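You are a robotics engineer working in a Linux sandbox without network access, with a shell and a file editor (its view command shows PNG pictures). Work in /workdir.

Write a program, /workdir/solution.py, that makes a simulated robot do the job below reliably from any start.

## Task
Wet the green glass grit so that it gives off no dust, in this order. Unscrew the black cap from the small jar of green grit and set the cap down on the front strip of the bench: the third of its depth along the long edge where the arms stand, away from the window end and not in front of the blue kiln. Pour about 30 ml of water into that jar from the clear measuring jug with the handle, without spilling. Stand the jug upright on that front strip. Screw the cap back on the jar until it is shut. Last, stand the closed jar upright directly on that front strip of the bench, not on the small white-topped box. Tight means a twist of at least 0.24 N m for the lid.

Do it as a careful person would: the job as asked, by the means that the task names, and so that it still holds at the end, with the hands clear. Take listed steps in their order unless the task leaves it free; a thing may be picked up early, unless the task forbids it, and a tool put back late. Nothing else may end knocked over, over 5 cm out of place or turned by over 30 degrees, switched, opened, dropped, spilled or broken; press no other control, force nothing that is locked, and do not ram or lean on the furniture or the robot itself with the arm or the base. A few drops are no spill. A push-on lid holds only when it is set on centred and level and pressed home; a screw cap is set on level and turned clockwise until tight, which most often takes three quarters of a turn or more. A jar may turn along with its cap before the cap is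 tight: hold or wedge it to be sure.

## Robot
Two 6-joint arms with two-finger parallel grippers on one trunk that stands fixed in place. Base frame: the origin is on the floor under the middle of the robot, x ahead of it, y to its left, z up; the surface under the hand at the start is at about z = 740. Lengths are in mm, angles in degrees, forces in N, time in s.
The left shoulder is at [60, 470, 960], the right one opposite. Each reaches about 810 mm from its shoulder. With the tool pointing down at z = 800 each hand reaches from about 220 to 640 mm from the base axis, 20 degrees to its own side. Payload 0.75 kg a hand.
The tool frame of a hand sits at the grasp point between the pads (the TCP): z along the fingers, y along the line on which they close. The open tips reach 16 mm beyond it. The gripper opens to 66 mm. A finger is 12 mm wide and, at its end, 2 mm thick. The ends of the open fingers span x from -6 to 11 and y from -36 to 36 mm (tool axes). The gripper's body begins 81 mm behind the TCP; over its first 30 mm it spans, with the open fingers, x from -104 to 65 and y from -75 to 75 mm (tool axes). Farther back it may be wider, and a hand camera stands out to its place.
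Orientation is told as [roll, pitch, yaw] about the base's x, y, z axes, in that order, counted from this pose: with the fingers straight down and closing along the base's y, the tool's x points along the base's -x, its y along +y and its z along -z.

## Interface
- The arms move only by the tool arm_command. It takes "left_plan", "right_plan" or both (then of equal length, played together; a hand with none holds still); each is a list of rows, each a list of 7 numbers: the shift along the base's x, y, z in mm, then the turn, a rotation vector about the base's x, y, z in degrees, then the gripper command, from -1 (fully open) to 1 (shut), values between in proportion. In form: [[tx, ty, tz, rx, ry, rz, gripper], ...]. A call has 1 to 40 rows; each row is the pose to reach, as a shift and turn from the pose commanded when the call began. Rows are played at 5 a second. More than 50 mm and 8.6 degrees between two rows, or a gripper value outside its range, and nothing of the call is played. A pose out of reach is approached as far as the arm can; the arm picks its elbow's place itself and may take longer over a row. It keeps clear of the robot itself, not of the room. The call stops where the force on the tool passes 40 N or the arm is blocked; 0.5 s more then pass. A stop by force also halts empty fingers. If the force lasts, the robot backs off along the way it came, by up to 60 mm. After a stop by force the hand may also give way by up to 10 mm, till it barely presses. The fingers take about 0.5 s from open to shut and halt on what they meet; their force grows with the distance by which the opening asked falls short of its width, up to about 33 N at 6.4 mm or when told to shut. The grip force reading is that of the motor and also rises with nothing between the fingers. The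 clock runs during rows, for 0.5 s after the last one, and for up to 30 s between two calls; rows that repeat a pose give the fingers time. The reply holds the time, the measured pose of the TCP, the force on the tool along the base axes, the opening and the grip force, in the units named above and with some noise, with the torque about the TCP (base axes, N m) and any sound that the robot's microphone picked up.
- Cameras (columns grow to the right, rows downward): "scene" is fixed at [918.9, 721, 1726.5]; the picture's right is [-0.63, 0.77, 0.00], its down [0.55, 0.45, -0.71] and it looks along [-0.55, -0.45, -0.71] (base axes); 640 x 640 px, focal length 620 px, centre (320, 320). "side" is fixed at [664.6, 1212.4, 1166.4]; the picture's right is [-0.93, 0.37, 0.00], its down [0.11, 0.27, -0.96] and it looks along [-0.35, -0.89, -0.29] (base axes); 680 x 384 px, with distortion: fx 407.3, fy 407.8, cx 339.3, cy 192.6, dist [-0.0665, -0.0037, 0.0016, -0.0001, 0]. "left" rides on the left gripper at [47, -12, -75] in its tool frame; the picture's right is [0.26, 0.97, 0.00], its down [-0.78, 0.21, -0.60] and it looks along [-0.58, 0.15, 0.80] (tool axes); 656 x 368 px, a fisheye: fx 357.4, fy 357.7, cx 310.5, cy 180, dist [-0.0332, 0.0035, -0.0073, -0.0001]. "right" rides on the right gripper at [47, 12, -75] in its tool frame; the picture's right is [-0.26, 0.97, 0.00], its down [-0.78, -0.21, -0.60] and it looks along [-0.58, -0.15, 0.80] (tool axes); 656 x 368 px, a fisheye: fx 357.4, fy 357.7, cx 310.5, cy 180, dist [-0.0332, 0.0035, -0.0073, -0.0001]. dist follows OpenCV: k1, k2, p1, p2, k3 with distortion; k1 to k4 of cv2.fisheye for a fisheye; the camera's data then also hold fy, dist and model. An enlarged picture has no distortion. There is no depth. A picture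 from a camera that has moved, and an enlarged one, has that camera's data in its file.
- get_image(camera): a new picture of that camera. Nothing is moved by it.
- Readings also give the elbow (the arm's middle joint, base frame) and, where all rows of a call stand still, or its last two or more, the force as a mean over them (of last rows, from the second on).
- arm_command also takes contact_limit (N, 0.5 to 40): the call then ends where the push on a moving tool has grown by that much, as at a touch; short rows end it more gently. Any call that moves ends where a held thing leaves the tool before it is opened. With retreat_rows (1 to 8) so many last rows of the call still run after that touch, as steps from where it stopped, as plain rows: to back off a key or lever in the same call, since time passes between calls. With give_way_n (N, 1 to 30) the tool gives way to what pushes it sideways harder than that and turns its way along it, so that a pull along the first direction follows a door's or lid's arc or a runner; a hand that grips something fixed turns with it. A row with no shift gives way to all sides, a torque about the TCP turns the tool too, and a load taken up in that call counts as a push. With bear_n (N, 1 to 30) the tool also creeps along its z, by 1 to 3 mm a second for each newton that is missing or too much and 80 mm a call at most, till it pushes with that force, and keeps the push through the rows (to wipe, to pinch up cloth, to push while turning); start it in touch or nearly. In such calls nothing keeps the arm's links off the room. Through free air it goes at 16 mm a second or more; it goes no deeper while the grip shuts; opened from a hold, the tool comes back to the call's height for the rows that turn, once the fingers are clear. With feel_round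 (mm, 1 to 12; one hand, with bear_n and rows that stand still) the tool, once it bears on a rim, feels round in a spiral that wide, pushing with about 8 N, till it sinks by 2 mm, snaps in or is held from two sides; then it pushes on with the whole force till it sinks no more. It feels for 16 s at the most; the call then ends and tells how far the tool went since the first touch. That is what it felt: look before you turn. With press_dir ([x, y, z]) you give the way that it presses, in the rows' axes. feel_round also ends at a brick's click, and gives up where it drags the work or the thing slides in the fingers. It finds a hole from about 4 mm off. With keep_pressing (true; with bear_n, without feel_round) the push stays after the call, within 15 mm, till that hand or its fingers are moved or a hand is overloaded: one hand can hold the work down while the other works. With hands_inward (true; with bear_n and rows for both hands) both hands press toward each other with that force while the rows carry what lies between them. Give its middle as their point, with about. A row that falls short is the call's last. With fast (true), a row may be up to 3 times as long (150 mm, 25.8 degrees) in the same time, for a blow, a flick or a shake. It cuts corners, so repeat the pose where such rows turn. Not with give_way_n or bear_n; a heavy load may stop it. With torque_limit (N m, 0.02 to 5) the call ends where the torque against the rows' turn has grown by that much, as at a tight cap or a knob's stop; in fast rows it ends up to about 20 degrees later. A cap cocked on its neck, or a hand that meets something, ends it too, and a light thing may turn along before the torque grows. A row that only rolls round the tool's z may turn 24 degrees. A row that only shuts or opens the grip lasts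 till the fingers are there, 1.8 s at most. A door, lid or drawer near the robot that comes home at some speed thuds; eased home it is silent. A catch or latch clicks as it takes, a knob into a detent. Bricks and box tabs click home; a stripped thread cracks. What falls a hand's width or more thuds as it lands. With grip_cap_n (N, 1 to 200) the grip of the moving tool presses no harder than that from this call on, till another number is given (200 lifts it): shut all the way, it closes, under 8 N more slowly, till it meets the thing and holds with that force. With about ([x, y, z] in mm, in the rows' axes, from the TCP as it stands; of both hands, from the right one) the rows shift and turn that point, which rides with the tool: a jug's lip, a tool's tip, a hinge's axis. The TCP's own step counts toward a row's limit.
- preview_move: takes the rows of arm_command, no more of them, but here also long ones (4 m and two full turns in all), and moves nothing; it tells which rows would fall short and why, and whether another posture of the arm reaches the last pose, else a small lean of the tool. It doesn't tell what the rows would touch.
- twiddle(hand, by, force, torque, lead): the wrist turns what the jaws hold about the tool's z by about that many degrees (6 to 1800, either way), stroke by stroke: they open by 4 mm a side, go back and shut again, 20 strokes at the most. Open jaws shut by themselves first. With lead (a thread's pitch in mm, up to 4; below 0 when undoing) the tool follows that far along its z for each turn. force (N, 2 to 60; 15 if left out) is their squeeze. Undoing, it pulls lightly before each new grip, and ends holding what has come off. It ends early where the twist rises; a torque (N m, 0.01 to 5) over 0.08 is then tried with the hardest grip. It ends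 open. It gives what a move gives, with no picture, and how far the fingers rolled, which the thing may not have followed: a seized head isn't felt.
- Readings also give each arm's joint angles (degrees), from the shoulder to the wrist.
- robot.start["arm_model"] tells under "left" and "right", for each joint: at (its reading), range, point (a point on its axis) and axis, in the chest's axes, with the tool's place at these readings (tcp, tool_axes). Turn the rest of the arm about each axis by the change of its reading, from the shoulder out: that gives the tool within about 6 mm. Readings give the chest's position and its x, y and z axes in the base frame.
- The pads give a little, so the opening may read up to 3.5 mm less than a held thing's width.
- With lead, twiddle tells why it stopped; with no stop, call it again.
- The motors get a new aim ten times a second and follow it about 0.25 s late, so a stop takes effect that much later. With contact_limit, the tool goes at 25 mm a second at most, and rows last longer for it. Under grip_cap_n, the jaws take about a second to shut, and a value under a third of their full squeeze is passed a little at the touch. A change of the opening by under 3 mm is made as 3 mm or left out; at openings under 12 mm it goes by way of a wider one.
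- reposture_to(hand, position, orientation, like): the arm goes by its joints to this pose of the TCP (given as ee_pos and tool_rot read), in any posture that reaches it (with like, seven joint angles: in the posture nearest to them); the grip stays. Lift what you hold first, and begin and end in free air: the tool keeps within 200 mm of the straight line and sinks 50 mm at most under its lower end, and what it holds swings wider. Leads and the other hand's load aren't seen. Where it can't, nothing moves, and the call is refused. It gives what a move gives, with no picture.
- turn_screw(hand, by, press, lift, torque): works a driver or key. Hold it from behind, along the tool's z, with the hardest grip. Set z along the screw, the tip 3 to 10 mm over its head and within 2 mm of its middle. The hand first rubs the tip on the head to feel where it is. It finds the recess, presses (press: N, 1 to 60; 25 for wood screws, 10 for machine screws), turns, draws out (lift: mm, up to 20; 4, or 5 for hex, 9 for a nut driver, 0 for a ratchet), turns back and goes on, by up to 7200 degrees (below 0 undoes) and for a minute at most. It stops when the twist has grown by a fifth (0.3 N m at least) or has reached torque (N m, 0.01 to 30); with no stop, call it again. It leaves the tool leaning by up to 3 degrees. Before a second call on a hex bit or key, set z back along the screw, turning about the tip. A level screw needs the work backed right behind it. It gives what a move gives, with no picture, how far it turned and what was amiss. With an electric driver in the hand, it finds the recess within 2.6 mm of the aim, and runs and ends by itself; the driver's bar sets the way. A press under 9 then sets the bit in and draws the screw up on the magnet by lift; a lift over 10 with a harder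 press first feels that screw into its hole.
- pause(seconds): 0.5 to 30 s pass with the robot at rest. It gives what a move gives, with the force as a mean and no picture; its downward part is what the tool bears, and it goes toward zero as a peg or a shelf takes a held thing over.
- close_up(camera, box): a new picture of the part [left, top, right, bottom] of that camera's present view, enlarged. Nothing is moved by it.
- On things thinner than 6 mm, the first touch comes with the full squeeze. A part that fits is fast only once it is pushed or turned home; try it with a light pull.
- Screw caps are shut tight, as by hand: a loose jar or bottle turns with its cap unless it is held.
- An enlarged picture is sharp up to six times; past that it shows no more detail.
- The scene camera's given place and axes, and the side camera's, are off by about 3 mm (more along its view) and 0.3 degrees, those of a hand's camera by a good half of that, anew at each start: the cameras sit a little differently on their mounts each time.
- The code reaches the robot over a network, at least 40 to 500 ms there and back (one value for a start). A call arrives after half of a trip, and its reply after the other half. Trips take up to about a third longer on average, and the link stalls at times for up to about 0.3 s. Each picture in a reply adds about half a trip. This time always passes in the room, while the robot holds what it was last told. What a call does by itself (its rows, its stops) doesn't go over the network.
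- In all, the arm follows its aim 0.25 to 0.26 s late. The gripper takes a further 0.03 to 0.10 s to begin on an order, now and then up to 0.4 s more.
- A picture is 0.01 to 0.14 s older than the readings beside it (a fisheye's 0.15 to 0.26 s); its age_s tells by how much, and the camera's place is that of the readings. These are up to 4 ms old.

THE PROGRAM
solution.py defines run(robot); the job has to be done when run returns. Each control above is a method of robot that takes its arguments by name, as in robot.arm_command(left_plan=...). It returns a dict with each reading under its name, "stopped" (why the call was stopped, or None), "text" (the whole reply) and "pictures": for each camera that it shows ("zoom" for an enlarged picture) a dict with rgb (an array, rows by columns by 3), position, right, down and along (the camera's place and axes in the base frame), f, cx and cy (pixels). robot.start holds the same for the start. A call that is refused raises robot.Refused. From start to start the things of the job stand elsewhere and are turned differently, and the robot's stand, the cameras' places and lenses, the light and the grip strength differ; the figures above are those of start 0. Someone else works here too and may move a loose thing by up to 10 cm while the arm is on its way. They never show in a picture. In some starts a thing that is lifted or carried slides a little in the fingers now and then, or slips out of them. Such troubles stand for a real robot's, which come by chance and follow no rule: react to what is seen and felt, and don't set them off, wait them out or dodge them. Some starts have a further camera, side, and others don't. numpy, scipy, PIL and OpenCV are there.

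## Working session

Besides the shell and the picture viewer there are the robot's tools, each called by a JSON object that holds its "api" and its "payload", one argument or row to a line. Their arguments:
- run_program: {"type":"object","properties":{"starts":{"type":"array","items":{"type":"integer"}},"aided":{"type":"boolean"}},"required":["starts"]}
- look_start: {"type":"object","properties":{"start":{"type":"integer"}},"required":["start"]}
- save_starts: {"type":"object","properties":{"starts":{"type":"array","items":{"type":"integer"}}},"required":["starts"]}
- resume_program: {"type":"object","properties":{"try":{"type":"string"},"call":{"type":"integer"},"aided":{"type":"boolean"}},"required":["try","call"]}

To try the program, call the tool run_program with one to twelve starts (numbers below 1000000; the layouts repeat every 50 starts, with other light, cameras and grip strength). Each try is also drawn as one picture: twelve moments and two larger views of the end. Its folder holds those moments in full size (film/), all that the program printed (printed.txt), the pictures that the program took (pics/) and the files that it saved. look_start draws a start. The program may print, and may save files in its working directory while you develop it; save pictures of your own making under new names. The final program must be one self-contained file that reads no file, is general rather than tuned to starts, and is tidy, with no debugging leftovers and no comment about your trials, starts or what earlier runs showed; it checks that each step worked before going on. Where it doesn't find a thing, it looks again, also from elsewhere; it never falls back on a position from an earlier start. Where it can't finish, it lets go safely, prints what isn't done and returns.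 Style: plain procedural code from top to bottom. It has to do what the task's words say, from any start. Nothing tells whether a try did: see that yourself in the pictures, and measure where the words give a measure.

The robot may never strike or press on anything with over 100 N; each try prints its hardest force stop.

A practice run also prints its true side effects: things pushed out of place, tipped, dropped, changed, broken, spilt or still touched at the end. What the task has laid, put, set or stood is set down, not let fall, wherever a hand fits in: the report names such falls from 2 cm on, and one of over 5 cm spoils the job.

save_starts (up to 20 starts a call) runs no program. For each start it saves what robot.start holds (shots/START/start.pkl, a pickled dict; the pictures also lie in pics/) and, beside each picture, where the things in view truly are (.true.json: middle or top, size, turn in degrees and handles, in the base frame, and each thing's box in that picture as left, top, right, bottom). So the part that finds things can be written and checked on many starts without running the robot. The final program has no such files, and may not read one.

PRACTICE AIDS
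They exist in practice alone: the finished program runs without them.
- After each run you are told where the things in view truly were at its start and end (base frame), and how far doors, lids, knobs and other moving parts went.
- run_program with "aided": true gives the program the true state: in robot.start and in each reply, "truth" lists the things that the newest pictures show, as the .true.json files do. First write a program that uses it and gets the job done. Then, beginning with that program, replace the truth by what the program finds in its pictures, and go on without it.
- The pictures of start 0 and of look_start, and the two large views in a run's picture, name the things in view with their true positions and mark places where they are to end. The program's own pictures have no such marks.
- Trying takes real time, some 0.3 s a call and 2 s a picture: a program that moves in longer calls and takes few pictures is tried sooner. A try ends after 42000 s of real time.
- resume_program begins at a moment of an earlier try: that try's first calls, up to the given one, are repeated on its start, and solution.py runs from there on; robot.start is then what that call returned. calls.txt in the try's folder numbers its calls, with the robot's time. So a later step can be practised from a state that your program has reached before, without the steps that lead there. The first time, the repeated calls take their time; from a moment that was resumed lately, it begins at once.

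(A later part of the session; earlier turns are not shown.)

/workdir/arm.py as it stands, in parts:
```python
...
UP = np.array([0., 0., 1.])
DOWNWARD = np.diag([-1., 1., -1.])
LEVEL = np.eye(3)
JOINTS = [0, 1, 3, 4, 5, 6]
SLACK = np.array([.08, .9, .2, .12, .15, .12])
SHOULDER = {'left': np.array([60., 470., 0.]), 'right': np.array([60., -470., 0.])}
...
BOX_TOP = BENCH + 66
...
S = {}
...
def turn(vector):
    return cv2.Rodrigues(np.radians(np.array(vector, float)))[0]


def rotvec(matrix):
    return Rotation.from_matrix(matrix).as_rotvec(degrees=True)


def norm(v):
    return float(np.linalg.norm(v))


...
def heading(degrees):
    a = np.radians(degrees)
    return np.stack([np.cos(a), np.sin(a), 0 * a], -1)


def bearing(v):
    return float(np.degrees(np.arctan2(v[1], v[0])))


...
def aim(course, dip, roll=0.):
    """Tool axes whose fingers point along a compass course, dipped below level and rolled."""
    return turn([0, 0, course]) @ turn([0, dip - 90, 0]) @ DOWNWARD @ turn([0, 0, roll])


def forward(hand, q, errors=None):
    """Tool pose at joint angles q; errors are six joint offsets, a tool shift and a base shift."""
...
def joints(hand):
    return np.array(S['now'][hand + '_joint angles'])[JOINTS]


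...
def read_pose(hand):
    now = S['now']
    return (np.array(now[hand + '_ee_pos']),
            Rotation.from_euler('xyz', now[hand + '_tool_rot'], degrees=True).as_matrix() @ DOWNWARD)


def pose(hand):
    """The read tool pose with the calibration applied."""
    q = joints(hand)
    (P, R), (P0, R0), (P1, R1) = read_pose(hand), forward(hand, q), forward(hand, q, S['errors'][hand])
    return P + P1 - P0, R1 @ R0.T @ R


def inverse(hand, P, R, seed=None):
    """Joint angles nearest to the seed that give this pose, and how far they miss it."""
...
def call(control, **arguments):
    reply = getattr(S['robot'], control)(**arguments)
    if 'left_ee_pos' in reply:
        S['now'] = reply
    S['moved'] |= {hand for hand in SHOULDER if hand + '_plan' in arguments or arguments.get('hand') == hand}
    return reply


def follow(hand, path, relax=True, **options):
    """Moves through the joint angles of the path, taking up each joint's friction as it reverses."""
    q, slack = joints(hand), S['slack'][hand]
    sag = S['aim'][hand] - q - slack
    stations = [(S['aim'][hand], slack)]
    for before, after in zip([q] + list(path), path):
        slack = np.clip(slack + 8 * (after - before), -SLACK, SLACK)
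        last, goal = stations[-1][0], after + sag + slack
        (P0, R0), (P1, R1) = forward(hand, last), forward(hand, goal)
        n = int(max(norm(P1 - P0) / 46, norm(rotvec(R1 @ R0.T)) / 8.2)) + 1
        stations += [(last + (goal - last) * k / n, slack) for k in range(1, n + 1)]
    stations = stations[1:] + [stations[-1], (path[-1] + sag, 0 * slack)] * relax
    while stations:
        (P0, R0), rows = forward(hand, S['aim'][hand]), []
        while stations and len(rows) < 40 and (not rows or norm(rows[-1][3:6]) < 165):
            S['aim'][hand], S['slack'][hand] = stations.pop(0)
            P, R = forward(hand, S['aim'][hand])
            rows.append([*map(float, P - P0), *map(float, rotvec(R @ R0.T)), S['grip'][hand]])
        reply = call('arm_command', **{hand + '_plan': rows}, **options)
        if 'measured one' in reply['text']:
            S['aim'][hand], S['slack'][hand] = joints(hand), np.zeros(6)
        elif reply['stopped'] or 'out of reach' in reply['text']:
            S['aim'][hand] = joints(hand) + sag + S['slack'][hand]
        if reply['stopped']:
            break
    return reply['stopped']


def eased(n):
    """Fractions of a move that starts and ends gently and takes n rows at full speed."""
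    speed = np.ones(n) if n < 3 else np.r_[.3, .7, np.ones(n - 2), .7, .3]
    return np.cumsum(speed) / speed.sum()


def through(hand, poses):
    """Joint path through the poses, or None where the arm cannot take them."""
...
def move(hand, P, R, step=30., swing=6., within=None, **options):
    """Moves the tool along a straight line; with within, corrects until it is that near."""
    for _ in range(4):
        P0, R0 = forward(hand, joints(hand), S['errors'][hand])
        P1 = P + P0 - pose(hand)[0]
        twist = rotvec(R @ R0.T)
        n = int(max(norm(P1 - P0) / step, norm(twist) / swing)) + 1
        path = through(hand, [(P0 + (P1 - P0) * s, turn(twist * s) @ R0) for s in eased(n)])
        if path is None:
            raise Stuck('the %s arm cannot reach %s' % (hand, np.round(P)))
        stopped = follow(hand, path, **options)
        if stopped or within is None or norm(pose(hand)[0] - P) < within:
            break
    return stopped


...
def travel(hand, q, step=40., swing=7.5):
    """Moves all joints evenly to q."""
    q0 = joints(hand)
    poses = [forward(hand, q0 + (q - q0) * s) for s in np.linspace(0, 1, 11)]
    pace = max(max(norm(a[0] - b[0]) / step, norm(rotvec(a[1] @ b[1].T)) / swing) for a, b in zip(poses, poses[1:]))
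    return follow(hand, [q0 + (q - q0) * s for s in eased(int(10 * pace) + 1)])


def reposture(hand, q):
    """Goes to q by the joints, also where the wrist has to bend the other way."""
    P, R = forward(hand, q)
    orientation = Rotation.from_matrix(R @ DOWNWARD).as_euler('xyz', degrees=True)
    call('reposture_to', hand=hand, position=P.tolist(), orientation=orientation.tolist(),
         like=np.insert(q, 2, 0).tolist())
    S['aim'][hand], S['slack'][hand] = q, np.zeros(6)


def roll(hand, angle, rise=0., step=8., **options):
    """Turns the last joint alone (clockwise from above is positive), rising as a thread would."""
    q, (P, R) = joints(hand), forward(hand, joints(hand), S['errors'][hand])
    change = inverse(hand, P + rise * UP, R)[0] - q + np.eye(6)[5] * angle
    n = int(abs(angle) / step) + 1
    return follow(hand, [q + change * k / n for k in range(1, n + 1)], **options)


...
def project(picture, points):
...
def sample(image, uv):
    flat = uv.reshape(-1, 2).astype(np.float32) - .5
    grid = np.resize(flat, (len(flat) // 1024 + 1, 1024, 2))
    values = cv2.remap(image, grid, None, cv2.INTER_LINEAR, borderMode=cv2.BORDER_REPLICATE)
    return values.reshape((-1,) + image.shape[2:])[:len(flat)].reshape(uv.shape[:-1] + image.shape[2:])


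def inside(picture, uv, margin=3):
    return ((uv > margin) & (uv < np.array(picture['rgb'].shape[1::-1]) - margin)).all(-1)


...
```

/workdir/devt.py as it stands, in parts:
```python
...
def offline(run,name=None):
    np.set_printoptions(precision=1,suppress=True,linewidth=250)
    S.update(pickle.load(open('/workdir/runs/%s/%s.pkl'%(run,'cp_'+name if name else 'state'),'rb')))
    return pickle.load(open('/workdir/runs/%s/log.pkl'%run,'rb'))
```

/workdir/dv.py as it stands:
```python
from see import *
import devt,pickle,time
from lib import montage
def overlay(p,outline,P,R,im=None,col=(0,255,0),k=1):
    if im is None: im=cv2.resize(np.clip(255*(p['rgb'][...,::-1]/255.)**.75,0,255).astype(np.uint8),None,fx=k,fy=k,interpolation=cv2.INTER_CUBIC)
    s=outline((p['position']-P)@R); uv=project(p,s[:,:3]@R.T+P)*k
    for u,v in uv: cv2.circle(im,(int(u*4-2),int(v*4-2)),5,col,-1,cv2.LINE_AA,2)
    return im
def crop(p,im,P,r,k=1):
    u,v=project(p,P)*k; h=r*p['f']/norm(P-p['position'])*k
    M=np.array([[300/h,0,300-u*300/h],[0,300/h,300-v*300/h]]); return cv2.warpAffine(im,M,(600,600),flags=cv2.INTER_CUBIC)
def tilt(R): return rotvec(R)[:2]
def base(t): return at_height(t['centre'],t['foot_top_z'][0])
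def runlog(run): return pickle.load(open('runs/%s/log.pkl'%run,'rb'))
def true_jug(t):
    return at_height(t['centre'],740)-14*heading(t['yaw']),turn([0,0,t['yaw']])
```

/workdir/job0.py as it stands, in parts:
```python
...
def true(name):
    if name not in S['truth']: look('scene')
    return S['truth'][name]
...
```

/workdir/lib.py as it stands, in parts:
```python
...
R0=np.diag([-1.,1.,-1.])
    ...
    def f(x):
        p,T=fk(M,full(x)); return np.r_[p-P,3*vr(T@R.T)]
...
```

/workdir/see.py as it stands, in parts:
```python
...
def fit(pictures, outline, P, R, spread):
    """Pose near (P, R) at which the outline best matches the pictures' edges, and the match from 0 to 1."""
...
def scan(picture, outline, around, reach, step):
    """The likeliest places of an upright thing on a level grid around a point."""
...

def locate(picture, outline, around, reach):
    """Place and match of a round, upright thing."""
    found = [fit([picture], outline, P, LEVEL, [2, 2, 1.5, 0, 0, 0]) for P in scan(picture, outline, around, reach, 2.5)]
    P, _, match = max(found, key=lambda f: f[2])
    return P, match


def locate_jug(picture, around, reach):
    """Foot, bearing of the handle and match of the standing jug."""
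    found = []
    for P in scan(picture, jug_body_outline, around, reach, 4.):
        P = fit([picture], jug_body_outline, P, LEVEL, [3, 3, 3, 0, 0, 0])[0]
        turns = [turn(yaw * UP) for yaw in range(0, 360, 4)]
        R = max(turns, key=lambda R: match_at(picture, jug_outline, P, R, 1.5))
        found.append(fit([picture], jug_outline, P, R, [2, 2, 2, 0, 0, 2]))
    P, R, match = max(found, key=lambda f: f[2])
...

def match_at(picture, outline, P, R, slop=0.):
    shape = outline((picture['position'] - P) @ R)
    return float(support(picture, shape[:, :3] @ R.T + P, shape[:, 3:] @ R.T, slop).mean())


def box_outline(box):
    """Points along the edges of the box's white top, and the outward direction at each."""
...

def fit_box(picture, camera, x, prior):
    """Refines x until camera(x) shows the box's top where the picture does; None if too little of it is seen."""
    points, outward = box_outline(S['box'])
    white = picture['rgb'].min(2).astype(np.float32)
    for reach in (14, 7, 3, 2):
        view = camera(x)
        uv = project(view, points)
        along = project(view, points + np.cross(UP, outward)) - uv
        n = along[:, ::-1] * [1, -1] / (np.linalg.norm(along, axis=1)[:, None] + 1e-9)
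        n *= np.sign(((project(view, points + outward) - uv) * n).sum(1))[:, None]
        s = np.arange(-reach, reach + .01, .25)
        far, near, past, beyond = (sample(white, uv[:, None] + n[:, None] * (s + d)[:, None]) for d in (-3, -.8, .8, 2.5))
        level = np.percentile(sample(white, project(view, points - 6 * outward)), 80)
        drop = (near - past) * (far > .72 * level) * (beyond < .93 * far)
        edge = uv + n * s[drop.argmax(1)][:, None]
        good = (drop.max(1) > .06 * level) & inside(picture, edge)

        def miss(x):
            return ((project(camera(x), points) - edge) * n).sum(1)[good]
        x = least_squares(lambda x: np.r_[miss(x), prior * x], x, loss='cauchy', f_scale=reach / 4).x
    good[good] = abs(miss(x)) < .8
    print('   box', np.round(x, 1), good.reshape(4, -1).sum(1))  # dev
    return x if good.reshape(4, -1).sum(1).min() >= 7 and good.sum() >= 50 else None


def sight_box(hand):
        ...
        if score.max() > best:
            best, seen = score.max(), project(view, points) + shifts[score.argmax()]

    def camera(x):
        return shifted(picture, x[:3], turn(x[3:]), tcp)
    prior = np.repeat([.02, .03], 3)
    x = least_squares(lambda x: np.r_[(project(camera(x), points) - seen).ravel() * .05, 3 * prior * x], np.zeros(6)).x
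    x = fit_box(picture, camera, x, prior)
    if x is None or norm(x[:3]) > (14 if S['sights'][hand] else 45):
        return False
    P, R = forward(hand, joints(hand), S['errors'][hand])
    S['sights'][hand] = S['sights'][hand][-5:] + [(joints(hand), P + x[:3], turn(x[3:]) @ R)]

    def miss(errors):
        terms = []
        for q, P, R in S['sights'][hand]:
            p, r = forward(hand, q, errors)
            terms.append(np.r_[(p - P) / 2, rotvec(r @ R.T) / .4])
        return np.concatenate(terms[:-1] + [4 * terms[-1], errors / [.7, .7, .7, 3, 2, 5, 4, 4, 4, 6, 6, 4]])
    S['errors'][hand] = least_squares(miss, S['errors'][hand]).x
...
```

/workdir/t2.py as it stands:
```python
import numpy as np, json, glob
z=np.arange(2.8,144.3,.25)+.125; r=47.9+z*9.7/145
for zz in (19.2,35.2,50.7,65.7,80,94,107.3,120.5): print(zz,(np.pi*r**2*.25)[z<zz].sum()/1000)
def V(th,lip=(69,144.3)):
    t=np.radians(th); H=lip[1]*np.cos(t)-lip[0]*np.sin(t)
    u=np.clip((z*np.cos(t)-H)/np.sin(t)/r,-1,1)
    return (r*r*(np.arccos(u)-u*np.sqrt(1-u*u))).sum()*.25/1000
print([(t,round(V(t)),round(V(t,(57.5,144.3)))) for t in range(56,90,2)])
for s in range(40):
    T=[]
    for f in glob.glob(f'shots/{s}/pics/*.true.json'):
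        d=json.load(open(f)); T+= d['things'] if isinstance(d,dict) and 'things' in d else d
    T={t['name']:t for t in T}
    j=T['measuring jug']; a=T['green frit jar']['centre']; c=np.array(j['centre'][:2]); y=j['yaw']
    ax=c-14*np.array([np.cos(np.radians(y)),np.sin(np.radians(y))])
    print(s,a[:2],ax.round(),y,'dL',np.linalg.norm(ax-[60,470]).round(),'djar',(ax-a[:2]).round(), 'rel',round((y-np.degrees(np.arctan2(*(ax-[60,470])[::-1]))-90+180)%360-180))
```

View /workdir/view/a.png

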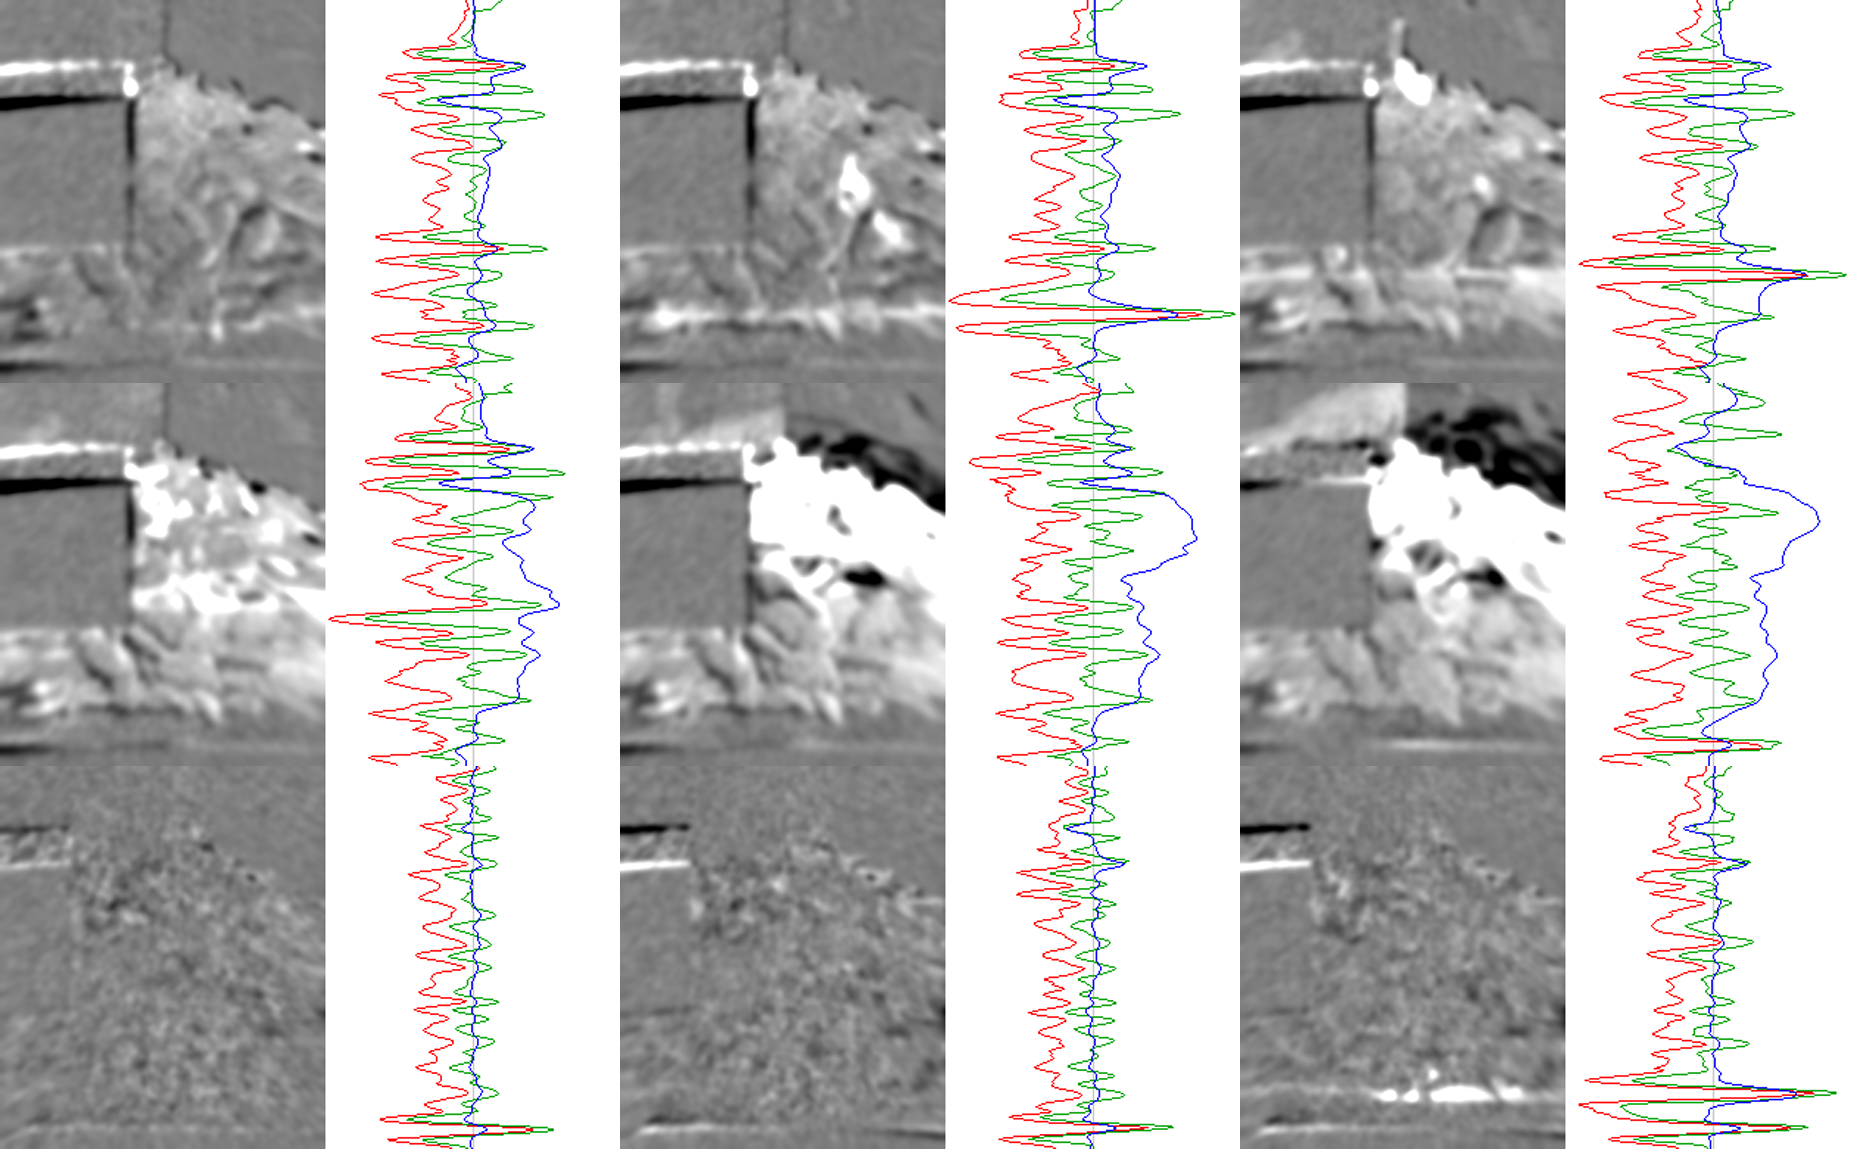

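```bash
cd /workdir && cut -c1-260 runs/024_start0/out.txt; python3 t2.py | tail -40 | awk '{print}' | sort -t'L' -k2 -n | tail -8
```

```text
204 229.0 l body<dev               [381.6 -99.4 844.3] q [ 64.1  46.4  87.3  33.2 -23.2 153.7] F [3.1, -3.7, -2.3] [0.15, 0.12, -0.17] o 49.7
         true  jar [384, -101, 843, -90, 0]  lid [386, -99, 899, -125, 0]  jug [434, 177, 812, 57, 0]  box [380, -100, 773, -90, 0]
cap [ 2.5 -0.8 19.2] [-2.  -0.6  0. ] 0.6200337863755034
207 232.5 r move<body              [ 381.6 -102.4  907.8] q [  49.5   30.    76.1   -2.    74.8 -144.6] F [2.7, 1.1, -2.5] [0.35, -0.2, 0.02] o 42.3
         true  lid [384, -101, 896, -150, 1]
   CAP by reading [ 1.8  0.1 82.6] by left [ 0.6 -0.5 84.7] 0.71 0.55 [384.0, -101.0, 896.0] 1 [383.0, -101.0, 843.0]
209 234.3 r move<body              [ 381.2 -102.3  902.2] q [  49.3   30.    77.2   -1.3   73.3 -144.7] F [1.1, 2.4, -0.2] [-0.12, 0.0, -0.02] o 42.3
         true  lid [384, -101, 890, -150, 0]
   CAP by reading [ 0.1 -0.2 79.2] by left [ 0.1 -0.3 79.6] 0.71 0.71 [384.0, -101.0, 890.0] 0 [383.0, -101.0, 843.0]
211 235.8 r centre<body            [ 381.3 -102.2  902.4] q [  49.3   30.    77.2   -1.3   73.3 -144.7] F [1.4, 2.4, -0.4] [-0.11, -0.02, -0.02] o 42.3
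212 237.1 r centre<body            [ 381.9 -101.2  902.4] q [  49.3   30.    77.2   -1.2   73.  -144.7] F [0.6, 0.8, -0.8] [0.01, -0.19, 0.03] o 42.3
213 238.3 r centre<body            [ 380.7 -101.8  902.3] q [  49.3   30.    77.2   -1.    73.3 -144.7] F [-5.5, -5.6, -3.1] [0.26, -0.33, -0.04] o 42.3
214 239.6 r centre<body            [ 381.7 -101.2  902.5] q [  49.2   30.    77.2   -1.1   73.  -144.8] F [1.6, 2.2, -1.2] [0.01, -0.14, 0.03] o 42.3
215 240.8 r centre<body            [ 381.1 -102.4  902.7] q [  49.2   30.    77.2   -1.2   73.4 -144.8] F [-2.6, -3.0, -2.5] [0.37, -0.23, -0.06] o 42.3
216 242.0 r centre<body            [ 381.8 -101.5  902.7] q [  49.2   30.    77.2   -1.2   73.1 -144.8] F [6.7, 7.5, 1.4] [-0.35, 0.26, 0.0] o 42.3
   centred [ 0.8  0.6 80.1]
217 244.5 r body<dev               [ 381.5 -101.8  897. ] q [  49.2   30.7   77.1   -1.2   73.2 -144.8] F [-8.3, -9.7, -1.1] [0.4, -0.22, 0.0] o 42.3
         true  lid [384, -101, 885, -150, 1]
   CAP by reading [ 0.3  0.1 74.3] by left [ 1.   0.5 74.9] 0.7 0.71 [384.0, -101.0, 885.0] 1 [383.0, -101.0, 843.0]
219 247.1 r move<shift             [ 380.2 -102.8  910. ] q [  49.3   30.7   74.5   -1.1   77.2 -144.8] F [-2.5, -3.5, -3.6] [0.14, -0.25, 0.03] o 42.3
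         true  lid [383, -102, 898, -150, 3]
220 249.1 r move<body              [ 381.8 -101.6  900.9] q [  49.3   30.5   76.7   -1.2   73.7 -144.8] F [9.8, 12.8, 1.7] [-0.37, 0.21, -0.01] o 42.3
         true  jar [382, -101, 843, -90, 0]  lid [384, -100, 889, -150, 1]
   CAP by reading [ 0.6  0.3 78.2] by left [ 1.7  0.7 78.2] 0.71 0.7 [384.0, -100.0, 889.0] 1 [382.0, -101.0, 843.0]
222 250.7 r centre<body            [ 380.  -102.2  898.6] q [  49.4   30.5   77.2   -1.2   73.5 -144.7] F [4.9, 6.7, -3.2] [0.2, -0.24, 0.03] o 42.3
         true  lid [383, -101, 887, -150, 2]
223 251.9 r centre<body            [ 380.  -102.1  898.9] q [  49.4   30.5   77.1   -1.2   73.5 -144.7] F [0.8, 0.9, -4.6] [0.15, -0.24, 0.0] o 42.3
224 253.2 r centre<body            [ 380.3 -102.1  899.3] q [  49.3   30.4   77.1   -1.2   73.5 -144.6] F [-5.1, -4.6, -5.9] [0.24, -0.32, -0.02] o 42.3
   centred [ 0.1  0.2 76.6]
225 255.6 r body<dev               [ 380.4 -102.4  897.3] q [  49.4   30.6   77.2   -1.4   73.3 -144.6] F [-3.2, -4.6, -0.7] [0.33, -0.18, -0.02] o 42.3
         true  lid [383, -101, 885, -150, 1]
   CAP by reading [ 0.2 -0.1 74.6] by left [ 0.9 -0.5 74. ] 0.71 0.72 [383.0, -101.0, 885.0] 1 [382.0, -101.0, 843.0]
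227 258.2 r move<shift             [ 379.7 -103.1  915.8] q [  49.4   30.    74.6   -1.3   77.5 -144.4] F [2.2, 3.4, -3.2] [0.04, -0.18, -0.02] o 42.3
         true  lid [382, -102, 904, -150, 2]
228 260.5 r move<body              [ 381.7 -101.1  904. ] q [  49.3   29.9   77.    -1.2   73.3 -144.8] F [-2.9, -4.4, -2.9] [0.23, -0.37, -0.03] o 42.3
         true  lid [384, -100, 892, -150, 1]
   CAP by reading [ 1.7  1.4 81.4] by left [ 2.   1.2 80.8] 0.7 0.67 [384.0, -100.0, 892.0] 1 [382.0, -101.0, 843.0]
230 262.0 r centre<body            [ 380.1 -102.1  903.8] q [  49.3   29.9   77.1   -1.1   73.7 -144.8] F [-5.4, -6.4, -3.5] [0.24, -0.36, -0.01] o 42.3
   centred [ 0.3  0.1 80.6]
231 264.4 r body<dev               [ 378.9 -102.9  893.4] q [  49.4   31.1   77.1   -1.2   73.6 -144.6] F [-4.0, -6.3, -2.5] [0.42, -0.2, 0.02] o 42.3
         true  lid [382, -102, 881, -149, 2]
   CAP by reading [-1.2 -1.  70.2] by left [-0.7  0.5 70.3] 0.69 0.67 [382.0, -102.0, 881.0] 2 [382.0, -101.0, 843.0]
CHECKPOINT seated 232
233 266.0 r body<dev               [ 378.8 -102.8  893.5] q [  49.4   31.1   77.1   -1.2   73.7 -144.6] F [-3.4, -5.0, -0.8] [0.36, -0.24, 0.03] o 42.3
234 271.3 r roll<body              [ 374.3 -103.1  898.2] q [ 49.4  31.3  75.8  -0.9  75.4 -45.2] F [-4.1, -2.9, 0.1] [0.24, -0.31, 0.09] o 42.3
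         true  jar [376, -105, 844, -91, 1]  lid [376, -107, 886, 111, 2]
   CAP by reading [-7.4 -5.  75. ] by left [-6.1 -5.8 76.1] 0.33 0.16 [376.0, -107.0, 886.0] 2 [376.0, -105.0, 844.0]
236 276.9 r roll<body              [ 378.8 -103.   894.8] q [48.3 31.7 75.9  0.1 75.1 53.9] F [-0.2, -5.5, -0.8] [-0.02, -0.15, 0.12] o 42.3
         true  lid [376, -104, 883, 11, 1]
   CAP by reading [-6.7 -2.6 71.7] by left [-8.8 -1.  69.1] 0.69 0.2 [376.0, -104.0, 883.0] 1 [376.0, -105.0, 844.0]
238 282.5 r roll<body              [ 382.3 -102.1  890.7] q [ 48.7  31.4  77.2  -0.5  73.2 154.2] F [11.4, 9.5, 2.6] [-0.13, -0.04, 0.08] o 42.3
         true  jar [382, -101, 843, -91, 2]  lid [382, -100, 879, -89, 2]
   CAP by reading [-0.1  1.4 67.5] by left [ 2.2  2.4 66. ] 0.31 0.55 [382.0, -100.0, 879.0] 2 [382.0, -101.0, 843.0]
240 284.2 r fingers<body           [ 379.9 -101.7  889.5] q [ 48.9  31.4  77.5  -0.4  73.1 154.3] F [8.7, 8.2, 0.7] [-0.42, 0.16, 0.08] o 58.4
241 289.3 r roll<body              [ 374.6 -103.2  898.3] q [ 49.   31.6  75.3  -0.3  76.  -14.1] F [-10.4, -13.6, -1.1] [0.35, -0.17, -0.05] o 58.4
         true  lid [380, -101, 879, -90, 1]
242 291.1 r roll<body              [ 375.9 -103.8  897. ] q [ 49.3  31.8  75.3  -1.1  75.9 -44.6] F [4.4, 3.9, 4.8] [-0.24, 0.35, -0.06] o 58.4
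244 293.1 r fingers<body           [ 377.  -104.1  897. ] q [ 49.2  31.8  75.3  -1.1  75.7 -44.9] F [-3.2, -4.4, 1.3] [0.14, -0.33, 0.0] o 42.3
         true  jar [379, -102, 843, -92, 3]
245 298.4 r roll<body              [374.5 -97.7 895.6] q [48.9 31.6 75.9  0.6 74.7 53.6] F [7.9, 10.4, 2.8] [0.06, -0.01, 0.11] o 42.3
         true  lid [379, -101, 878, 171, 3]
   CAP by reading [-11.    2.9  72.5] by left [-8.4  5.5 72.8] 0.62 0.18 [379.0, -101.0, 878.0] 3 [379.0, -102.0, 843.0]
247 304.8 r roll<body              [380.3 -99.4 894.1] q [ 49.   30.9  77.4  -0.4  72.8 150.6] F [0.8, 0.8, 0.8] [-0.11, 0.21, -0.27] o 42.3
   >> ['stopped in row 22 (right hand): the torque grew by the amount asked; the commanded pose is now the measured one']
         true  jar [377, -103, 843, -94, 2]  lid [378, -104, 877, 74, 2]
   CAP by reading [-2.2  4.3 70.9] by left [-2.8  3.1 68.4] 0.57 0.45 [378.0, -104.0, 877.0] 2 [377.0, -103.0, 843.0]
CHECKPOINT shut 248
249 306.4 r body<dev               [380.3 -99.4 894.1] q [ 49.   30.9  77.4  -0.4  72.8 150.6] F [0.7, 0.1, 0.1] [-0.03, 0.25, -0.26] o 42.3
[-0.03, 0.25, -0.26]
250 307.9 r roll<body              [380.1 -99.3 894.1] q [ 49.1  30.9  77.4  -0.7  72.8 151.1] F [0.8, 1.1, 0.7] [-0.02, 0.17, 0.03] o 42.3
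   >> ['stopped in row 5 (right hand): the torque grew by the amount asked; the commanded pose is now the measured one']
251 309.1 r body<dev               [380.1 -99.3 894.1] q [ 49.1  30.9  77.4  -0.7  72.8 151.1] F [1.8, 1.0, 1.2] [-0.02, 0.22, -0.02] o 42.3
[-0.02, 0.22, -0.02]
252 310.4 r roll<body              [380.1 -99.2 894. ] q [ 49.2  30.9  77.5  -0.8  72.7 151.2] F [1.9, 1.1, 0.8] [-0.02, 0.24, 0.01] o 42.3
   >> ['stopped in row 4 (right hand): the torque grew by the amount asked; the commanded pose is now the measured one']
253 311.6 r body<dev               [380.1 -99.2 894. ] q [ 49.2  30.9  77.5  -0.8  72.7 151.2] F [1.2, 1.1, 1.2] [-0.02, 0.22, 0.0] o 42.3
254 313.0 r fingers<body           [379.8 -98.9 894. ] q [ 49.2  30.8  77.5  -0.7  72.7 151.2] F [4.1, 4.5, 2.1] [-0.37, 0.19, 0.01] o 58.4
256 315.2 r fingers<body           [379.9 -98.9 893.9] q [ 49.1  30.8  77.5  -0.6  72.6 151.1] F [5.1, 5.8, 1.7] [-0.47, 0.16, -0.04] o 42.3
258 317.2 l fingers<let_go_jar     [ 374.2 -103.   844.6] q [ 64.7  46.1  87.6  32.4 -22.9 154.1] F [-0.4, -0.2, -0.7] [-0.2, -0.22, 0.14] o 66.1
259 319.5 l move<shift             [333.4 -53.6 880. ] q [ 67.   33.3 105.2  32.7 -27.9 156.1] F [5.7, -10.0, -2.9] [0.24, 0.26, -0.18] o 66.1
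260 321.9 l move<shift             [ 321.9  -40.3 1013.5] q [ 67.9  15.  104.1  71.5 -15.6 114.6] F [1.5, -3.9, -2.9] [0.02, -0.15, 0.15] o 66.1
262 324.4 r move<shift             [380.  -99.  925.3] q [ 49.2  29.9  72.8  -0.8  79.4 151.2] F [4.5, 5.3, -3.2] [0.16, 0.01, 0.02] o 42.3
         true  jar [376, -104, 875, -94, 2]  lid [377, -104, 908, 74, 2]
265 328.5 r move<body              [ 389.7 -263.7  932.8] q [ 32.2   9.4 103.   -1.1  67.6 146.1] F [2.4, 2.0, -2.9] [-0.05, -0.1, 0.03] o 42.3
         true  jar [386, -267, 881, -106, 1]  lid [386, -268, 915, 62, 1]
267 331.6 r move<set_down          [ 388.  -268.9  844. ] q [ 31.5  17.  111.4  -0.7  51.3 145.5] F [0.7, -0.5, 0.2] [-0.13, 0.31, -0.05] o 42.3
         true  jar [384, -272, 793, -107, 1]  lid [384, -272, 826, 62, 1]
268 333.9 r move<set_down          [ 388.2 -265.6  828. ] q [ 31.9  19.4 111.5  -0.8  49.3 145.8] F [0.5, 0.8, -0.1] [0.16, -0.42, 0.07] o 42.3
   >> ["stopped in row 7 (right hand): the force on the tool changed by as much as was asked; the commanded pose now lies on the row's line, as far along as the tool got"]
         true  jar [384, -269, 777, -106, 1]  lid [384, -270, 810, 62, 1]
269 335.2 r move<set_down          [ 388.2 -265.6  827.9] q [ 32.   19.4 111.5  -0.9  49.3 145.5] F [-3.2, -1.6, -0.4] [0.06, -0.49, 0.03] o 42.3
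   >> ["stopped in row 3 (right hand): the force on the tool changed by as much as was asked; the commanded pose now lies on the row's line, as far along as the tool got"]
270 336.6 r move<set_down          [ 388.4 -265.3  828. ] q [ 32.   19.4 111.5  -0.8  49.2 145.5] F [-2.5, -2.9, -1.9] [0.2, -0.47, 0.07] o 42.3
   >> ["stopped in row 3 (right hand): the force on the tool changed by as much as was asked; the commanded pose now lies on the row's line, as far along as the tool got"]
272 338.6 r fingers<body           [ 388.4 -265.3  828. ] q [ 31.9  19.4 111.5  -0.8  49.2 145.4] F [0.1, 1.6, -1.5] [0.01, -0.18, 0.04] o 66.1
273 340.8 r move<shift             [ 389.3 -264.6  924.8] q [ 32.1  10.1 103.8  -1.2  66.5 146.2] F [1.0, -0.4, -3.1] [0.23, -0.12, -0.01] o 66.1
39 [430.0, -150.0] [393.  88.] 1.0 dL 507.0 djar [-37. 238.] rel -40
20 [380.0, -200.0] [361.  59.] -64.0 dL 510.0 djar [-19. 259.] rel -100
21 [430.0, -150.0] [412.  92.] -43.0 dL 517.0 djar [-18. 242.] rel -86
14 [380.0, -150.0] [436. 109.] -178.0 dL 521.0 djar [ 56. 259.] rel 136
30 [430.0, -150.0] [417.  76.] -72.0 dL 531.0 djar [-13. 226.] rel -114
15 [380.0, -150.0] [435.  55.] 174.0 dL 560.0 djar [ 55. 205.] rel 132
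25 [430.0, -200.0] [462.  16.] -102.0 dL 607.0 djar [ 32. 216.] rel -143
4 [430.0, -200.0] [449. -19.] 9.0 dL 625.0 djar [ 19. 181.] rel -30
```

```bash
cd /workdir
python3 - <<'E'
import re
s=open('arm.py').read()
s=s.replace("SLACK = np.array([.08, .9, .2, .12, .15, .12])","SLACK = np.array([.08, .9, .2, .1, .06, .12])")
old=s[s.index("    while stations:\n"):s.index("def eased(n):")]
new='''    while stations:
        (P0, R0), rows, played = forward(hand, S['aim'][hand]), [], [S['aim'][hand]]
        while stations and len(rows) < 40 and (not rows or norm(rows[-1][3:6]) < 165):
            S['aim'][hand], S['slack'][hand] = stations.pop(0)
            P, R = forward(hand, S['aim'][hand])
            rows.append([*map(float, P - P0), *map(float, rotvec(R @ R0.T)), S['grip'][hand]])
            played.append(S['aim'][hand])
        reply = call('arm_command', **{hand + '_plan': rows}, **options)
        if 'measured one' in reply['text']:
            S['aim'][hand], S['slack'][hand] = joints(hand), np.zeros(6)
        elif reply['stopped']:
            way = np.concatenate([np.linspace(a, b, 9) for a, b in zip(played, played[1:])])
            P, R = read_pose(hand)
            S['aim'][hand] = min(way, key=lambda q: norm(forward(hand, q)[0] - P) + norm(rotvec(forward(hand, q)[1] @ R.T)))
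            S['slack'][hand] = np.zeros(6)
        elif 'out of reach' in reply['text']:
            S['aim'][hand] = joints(hand) + sag + S['slack'][hand]
        if reply['stopped']:
            break
    return reply['stopped']


'''
s=s.replace(old,new)
old=s[s.index("def reposture(hand, q):"):s.index("def roll(")]
new='''def reposture(hand, q):
    """Goes to q by the joints, also where the wrist has to bend the other way."""
    (P, R), before = forward(hand, q), joints(hand)
    orientation = Rotation.from_matrix(R @ DOWNWARD).as_euler('xyz', degrees=True)
    try:
        reply = call('reposture_to', hand=hand, position=P.tolist(), orientation=orientation.tolist(),
                     like=np.insert(q, 2, 0).tolist())
    except S['robot'].Refused:
        return travel(hand, q)
    S['aim'][hand] = joints(hand) if reply['stopped'] else q
    S['slack'][hand] = np.clip(S['aim'][hand] - joints(hand), -SLACK, SLACK)
    return reply['stopped']


'''
s=s.replace(old,new).replace("(P, R), before = forward(hand, q), joints(hand)","P, R = forward(hand, q)")
s=s.replace("norm(pose(hand)[0] - P) < within:","norm((pose(hand)[0] - P) * [1, 1, .5]) < within:")
open('arm.py','w').write(s)
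E
grep -n "reposture" runs/016_start0/calls.txt | head -3; python3 - <<'E'
from dv import *
L=devt.offline('016_start0','brought')
print(S['model']['right']['range'], S['mount'])
print(S['jar'],S['hold'])
for jar in ([330,-100],[380,-150],[430,-200],[330,-200],[430,-100]):
  jar=np.r_[jar,806.]
  for c,d,dist in ((115,25,170),(105,25,170),(115,30,170),(125,30,170)):
    q,m=inverse('right',jar+51*UP-dist*heading(c),aim(c,d),np.array([15,15,105,60,80,-105.])); print(jar,c,d,q,round(m,1))
E
python3 t2.py | tail -40 | sort -t'L' -k2 -n | head -4
```

```text
42:42 48.6 s reposture_to
[[-175.  175.]
 [-104.   70.]
 [   2.  178.]
 [-175.  175.]
 [-105.  126.]
 [-175.  175.]] {'left': (array([ 47.6, -12.5, -75.2]), array([[ 0.3,  1. , -0. ],
       [-0.8,  0.2, -0.6],
       [-0.6,  0.2,  0.8]])), 'right': (array([ 47. ,  11.9, -77. ]), array([[-0.3,  1. , -0. ],
       [-0.8, -0.2, -0.6],
       [-0.6, -0.2,  0.8]]))}
[ 381. -101.  806.] (array([101.8, -92.3,   3. ]), array([[-0.1,  0.1, -1. ],
       [ 1. ,  0. , -0.1],
       [ 0. , -1. , -0.1]]))
[ 330. -100.  806.] 115 25 [   7.5   35.9  102.7   59.5   82.7 -145.4] 0.0
[ 330. -100.  806.] 105 25 [   5.4   29.   117.5   66.8   74.9 -150.5] 0.0
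[ 330. -100.  806.] 115 30 [   8.6   33.5  103.4   56.6   79.2 -143. ] 0.0
[ 330. -100.  806.] 125 30 [  11.3   41.2   87.6   51.2   88.2 -139.5] 0.0
[ 380. -150.  806.] 115 25 [   0.7   42.1   89.7   54.4   90.5 -142.2] 0.0
[ 380. -150.  806.] 105 25 [  -2.1   34.6  105.5   59.9   81.8 -146.6] 0.0
[ 380. -150.  806.] 115 30 [   1.6   39.7   90.7   51.5   87.1 -140.6] 0.0
[ 380. -150.  806.] 125 30 [   4.8   48.2   73.4   47.6   96.9 -137.3] 0.0
[ 430. -200.  806.] 115 25 [  -4.9   50.4   72.4   51.4   99.3 -137.5] 0.0
[ 430. -200.  806.] 105 25 [  -8.    41.7   90.4   55.2   89.5 -142. ] 0.0
[ 430. -200.  806.] 115 30 [  -4.1   47.9   74.    48.2   96.  -136.9] 0.0
[ 430. -200.  806.] 125 30 [  -0.7   58.7   52.2   46.2  107.8 -132.5] 0.0
[ 330. -200.  806.] 115 25 [  -6.    35.7  103.    49.7   90.1 -150.6] 0.0
[ 330. -200.  806.] 105 25 [ -10.2   29.5  116.4   54.5   82.9 -154.2] 0.0
[ 330. -200.  806.] 115 30 [  -5.1   33.1  104.2   47.4   86.5 -149. ] 0.0
[ 330. -200.  806.] 125 30 [  -0.8   39.9   90.3   43.4   94.4 -146.7] 0.0
[ 430. -100.  806.] 115 25 [   6.1   50.5   72.1   57.8   91.7 -132.2] 0.0
[ 430. -100.  806.] 105 25 [   4.3   41.2   91.4   63.2   81.2 -137.9] 0.0
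[ 430. -100.  806.] 115 30 [   7.    48.3   73.1   54.2   88.8 -130.8] 0.0
[ 430. -100.  806.] 125 30 [   9.3   60.8   48.    51.5  101.9 -124.6] 0.0
36 [330.0, -150.0] [334. 227.] -157.0 dL 366.0 djar [  4. 377.] rel 155
26 [330.0, -150.0] [344. 225.] -129.0 dL 375.0 djar [ 14. 375.] rel -178
0 [380.0, -100.0] [348. 228.] -63.0 dL 376.0 djar [-32. 328.] rel -113
24 [330.0, -150.0] [358. 228.] -23.0 dL 384.0 djar [ 28. 378.] rel -74
```

```bash
cd /workdir && python3 - <<'E'
s=open('see.py').read()
old=s[s.index("def locate(picture"):s.index("def match_at(")]
new='''def locate(picture, outline, around, reach):
    """Place, axes and match of an upright thing near a point."""
    found = []
    if outline is jug_outline:
        for P in scan(picture, jug_body_outline, around, reach, 4.):
            P = fit([picture], jug_body_outline, P, LEVEL, [3, 3, 3, 0, 0, 0])[0]
            turns = [turn(yaw * UP) for yaw in range(0, 360, 4)]
            R = max(turns, key=lambda R: match_at(picture, outline, P, R, 1.5))
            found.append(fit([picture], outline, P, R, [2, 2, 2, 0, 0, 2]))
    else:
        found = [fit([picture], outline, P, LEVEL, [2, 2, 1.5, 0, 0, 0]) for P in scan(picture, outline, around, reach, 2.5)]
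    return max(found, key=lambda f: f[2])


'''
s=s.replace(old,new)
s=s.replace('''def fit_box(picture''','''def box_top_outline(eye):
    points, outward = box_outline(np.zeros(3))
    return np.c_[points, np.cross(UP, outward)]


def find_box(picture):
    """Middle and turn of the white top that has something green on it, or None."""
    grid = np.stack(np.meshgrid(np.arange(120, 680, 2.), np.arange(-480, 320, 2.), [BOX_TOP]), -1)[:, :, 0]
    white = np.log(sample(picture['rgb'].min(2).astype(np.float32), project(picture, grid)) + 20)
    r, g, b = np.moveaxis(sample(picture['rgb'].astype(np.float32), project(picture, grid + 15 * UP)) + 10, 2, 0)
    green = cv2.dilate(cv2.blur(np.clip(4 * (g / np.maximum(r, b) - 1.08), 0, 1), (15, 15)), np.ones((25, 25)))
    weight = (.4 + np.minimum(2 * green, .6)) * inside(picture, project(picture, grid))
    found = []
    for yaw in range(-90, 90, 5):
        points, outward = box_outline([0, 0, yaw])
        kernel = np.zeros((121, 121), np.float32)
        for side in (-1, 1):
            u, v = np.round((points + 5 * side * outward)[:, :2] / 2 + 60).astype(int).T
            kernel[v, u] = -side / len(points)
        score = cv2.filter2D(white, -1, kernel) * weight
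        found.append((score.max(), yaw, *grid.reshape(-1, 3)[score.argmax(), :2]))
    score, yaw, x, y = max(found)
    if score < .3:
        return None
    P, R, _ = fit([picture], box_top_outline, np.array([x, y, 0]), turn(yaw * UP), [1.5, 1.5, 0, 0, 0, 1.5])
    return np.array([P[0], P[1], bearing(R[:, 0])])


def fit_box(picture''')
s=s.replace("[.7, .7, .7, 3, 2, 5, 4, 4, 4, 6, 6, 4]","[.7, .7, .7, 3, 2, 5, 4, 4, 4, 10, 10, 4]")
s=s.replace("(14 if S['sights'][hand] else 45)","(14 if S['sights'][hand] else 50)")
open('see.py','w').write(s)
E
cat > t11.py <<'E'
from dv import *
import json,glob
for k in range(40):
    st=pickle.load(open(f'shots/{k}/start.pkl','rb')); p=st['pictures']['scene']
    T=json.load(open(glob.glob(f'shots/{k}/pics/*scene.true.json')[0])); T=T if isinstance(T,list) else T['things']
    b=[t for t in T if t['name']=='dark lens box']
    t=time.time(); r=find_box(p); t=time.time()-t
    print(k,np.round(r-np.r_[b[0]['centre'][:2],0],1) if b else r,b[0]['yaw'] if b else None,round(t,1),[None if (x:=find_box(st['pictures'][c])) is None else np.round(x-r).tolist() for c in ('left','right')])
E
python3 t11.py
```

```text
0 [-7.5 -0.3 -0.3] -90.0 0.3 [[1.0, 13.0, -1.0], [13.0, 1.0, 6.0]]
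1 [ 4.6 -5.3 -0.1] -90.0 0.3 [[-44.0, 11.0, -3.0], [-1.0, 4.0, -1.0]]
2 [-11.4  -8.1   0.3] -90.0 0.3 [[3.0, 36.0, -3.0], [19.0, 1.0, -0.0]]
3 [-6.2  8.3 -0.5] -90.0 0.3 [[17.0, -24.0, 5.0], [10.0, -3.0, 4.0]]
4 [-7.1  2.2 -0.3] -90.0 0.3 [None, [16.0, -7.0, 4.0]]
5 [-4.9  0.1 -0.3] -90.0 0.3 [[13.0, -10.0, 2.0], None]
6 [ 0.5 -1.7 -0.4] -90.0 0.3 [[6.0, 25.0, -1.0], [13.0, 12.0, 2.0]]
7 [-10.1   7.8  -0. ] -90.0 0.3 [[-12.0, -17.0, -6.0], [-10.0, 22.0, 1.0]]
8 [ 1.5 -7.   0. ] -90.0 0.3 [[4.0, 13.0, -2.0], [-11.0, -6.0, -3.0]]
9 [-0.8 -1.7 -0.2] -90.0 0.3 [[-12.0, 3.0, -0.0], [8.0, 11.0, -1.0]]
10 [ 3.   2.4 -0.3] -90.0 0.3 [[17.0, 2.0, 2.0], [49.0, -51.0, 1.0]]
11 [ -1.7 -12.4  -0.3] -90.0 0.3 [[5.0, 15.0, 0.0], [1.0, 0.0, -0.0]]
12 [-8.2 -3.5 -0.7] -90.0 0.3 [[2.0, -7.0, 1.0], [7.0, -14.0, -1.0]]
13 [-9.8 -2.7 -0.5] -90.0 0.3 [[36.0, 40.0, -84.0], [-5.0, -7.0, -1.0]]
14 [-0.8  6.  -0.1] -90.0 0.3 [[22.0, -19.0, 4.0], [-13.0, -2.0, -1.0]]
15 [-0.4  2.2 -0. ] -90.0 0.3 [[-31.0, 2.0, 1.0], [-6.0, 11.0, -6.0]]
16 [10.6 -5.2  0.5] -90.0 0.3 [[16.0, 8.0, 1.0], [-17.0, 15.0, -2.0]]
17 [ 6.6 -9.5  0.5] -90.0 0.3 [[7.0, 30.0, 3.0], [-21.0, 6.0, -5.0]]
18 [ 8.7 -3.3  0.1] -90.0 0.3 [[-5.0, 26.0, 2.0], [-36.0, 20.0, -2.0]]
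19 [-6.7 -0.2 -0.6] -90.0 0.3 [[10.0, 26.0, -3.0], [18.0, 3.0, 3.0]]
20 [ 3.6  9.5 -0.3] -90.0 0.3 [[9.0, 18.0, 2.0], None]
21 [-1.1  6.5 -0.3] -90.0 0.3 [None, [-10.0, 11.0, -0.0]]
22 [ 4.   1.4 -0. ] -90.0 0.3 [None, [3.0, 4.0, 6.0]]
23 [ 1.8 -3.1  0.4] -90.0 0.3 [[-8.0, 17.0, 1.0], [10.0, 17.0, -1.0]]
24 [-6.2 -6.   0.1] -90.0 0.3 [[6.0, -13.0, 1.0], None]
25 [-4.2  0.9 -0. ] -90.0 0.3 [[-12.0, -24.0, -2.0], [6.0, 4.0, -3.0]]
26 [ 3.   4.4 -0.2] -90.0 0.3 [[9.0, -22.0, 4.0], None]
27 [ 5.6 -1.2 -0.3] -90.0 0.3 [[-11.0, 5.0, -0.0], [-17.0, -3.0, -0.0]]
28 [ 7.4 -7.6  0.5] -90.0 0.3 [[-46.0, 7.0, -90.0], [-14.0, -1.0, 3.0]]
29 [10.1 10.2  0.7] -90.0 0.3 [[-7.0, 8.0, -77.0], None]
30 [-9.1  6.6  0. ] -90.0 0.3 [[-6.0, -26.0, 1.0], [24.0, -15.0, 2.0]]
31 [-0.8 -3.  -0.8] -90.0 0.3 [[-8.0, -13.0, -2.0], [17.0, -2.0, 0.0]]
32 [-2.5  3.7  0.1] -90.0 0.3 [[-9.0, -8.0, -2.0], [9.0, 7.0, -3.0]]
33 [ 8.1  5.3 -0.5] -90.0 0.3 [[-17.0, -14.0, 0.0], [-26.0, 2.0, -1.0]]
34 [-0.9 -1.8  0.2] -90.0 0.3 [[5.0, 0.0, 0.0], [-7.0, 6.0, -1.0]]
35 [6.3 0.1 0.1] -90.0 0.3 [[6.0, -3.0, 3.0], None]
36 [-0.5  2.8  0.1] -90.0 0.3 [[-13.0, 16.0, -3.0], [2.0, -1.0, -3.0]]
37 [ 4.8 14.8 -0.1] -90.0 0.3 [[-12.0, 10.0, 4.0], [3.0, 13.0, -0.0]]
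38 [-3.6  0.6  0.4] -90.0 0.3 [[1.0, 10.0, -4.0], [22.0, -4.0, 1.0]]
39 [-2.2 10.1 -0. ] -90.0 0.3 [None, [12.0, -5.0, -1.0]]
```

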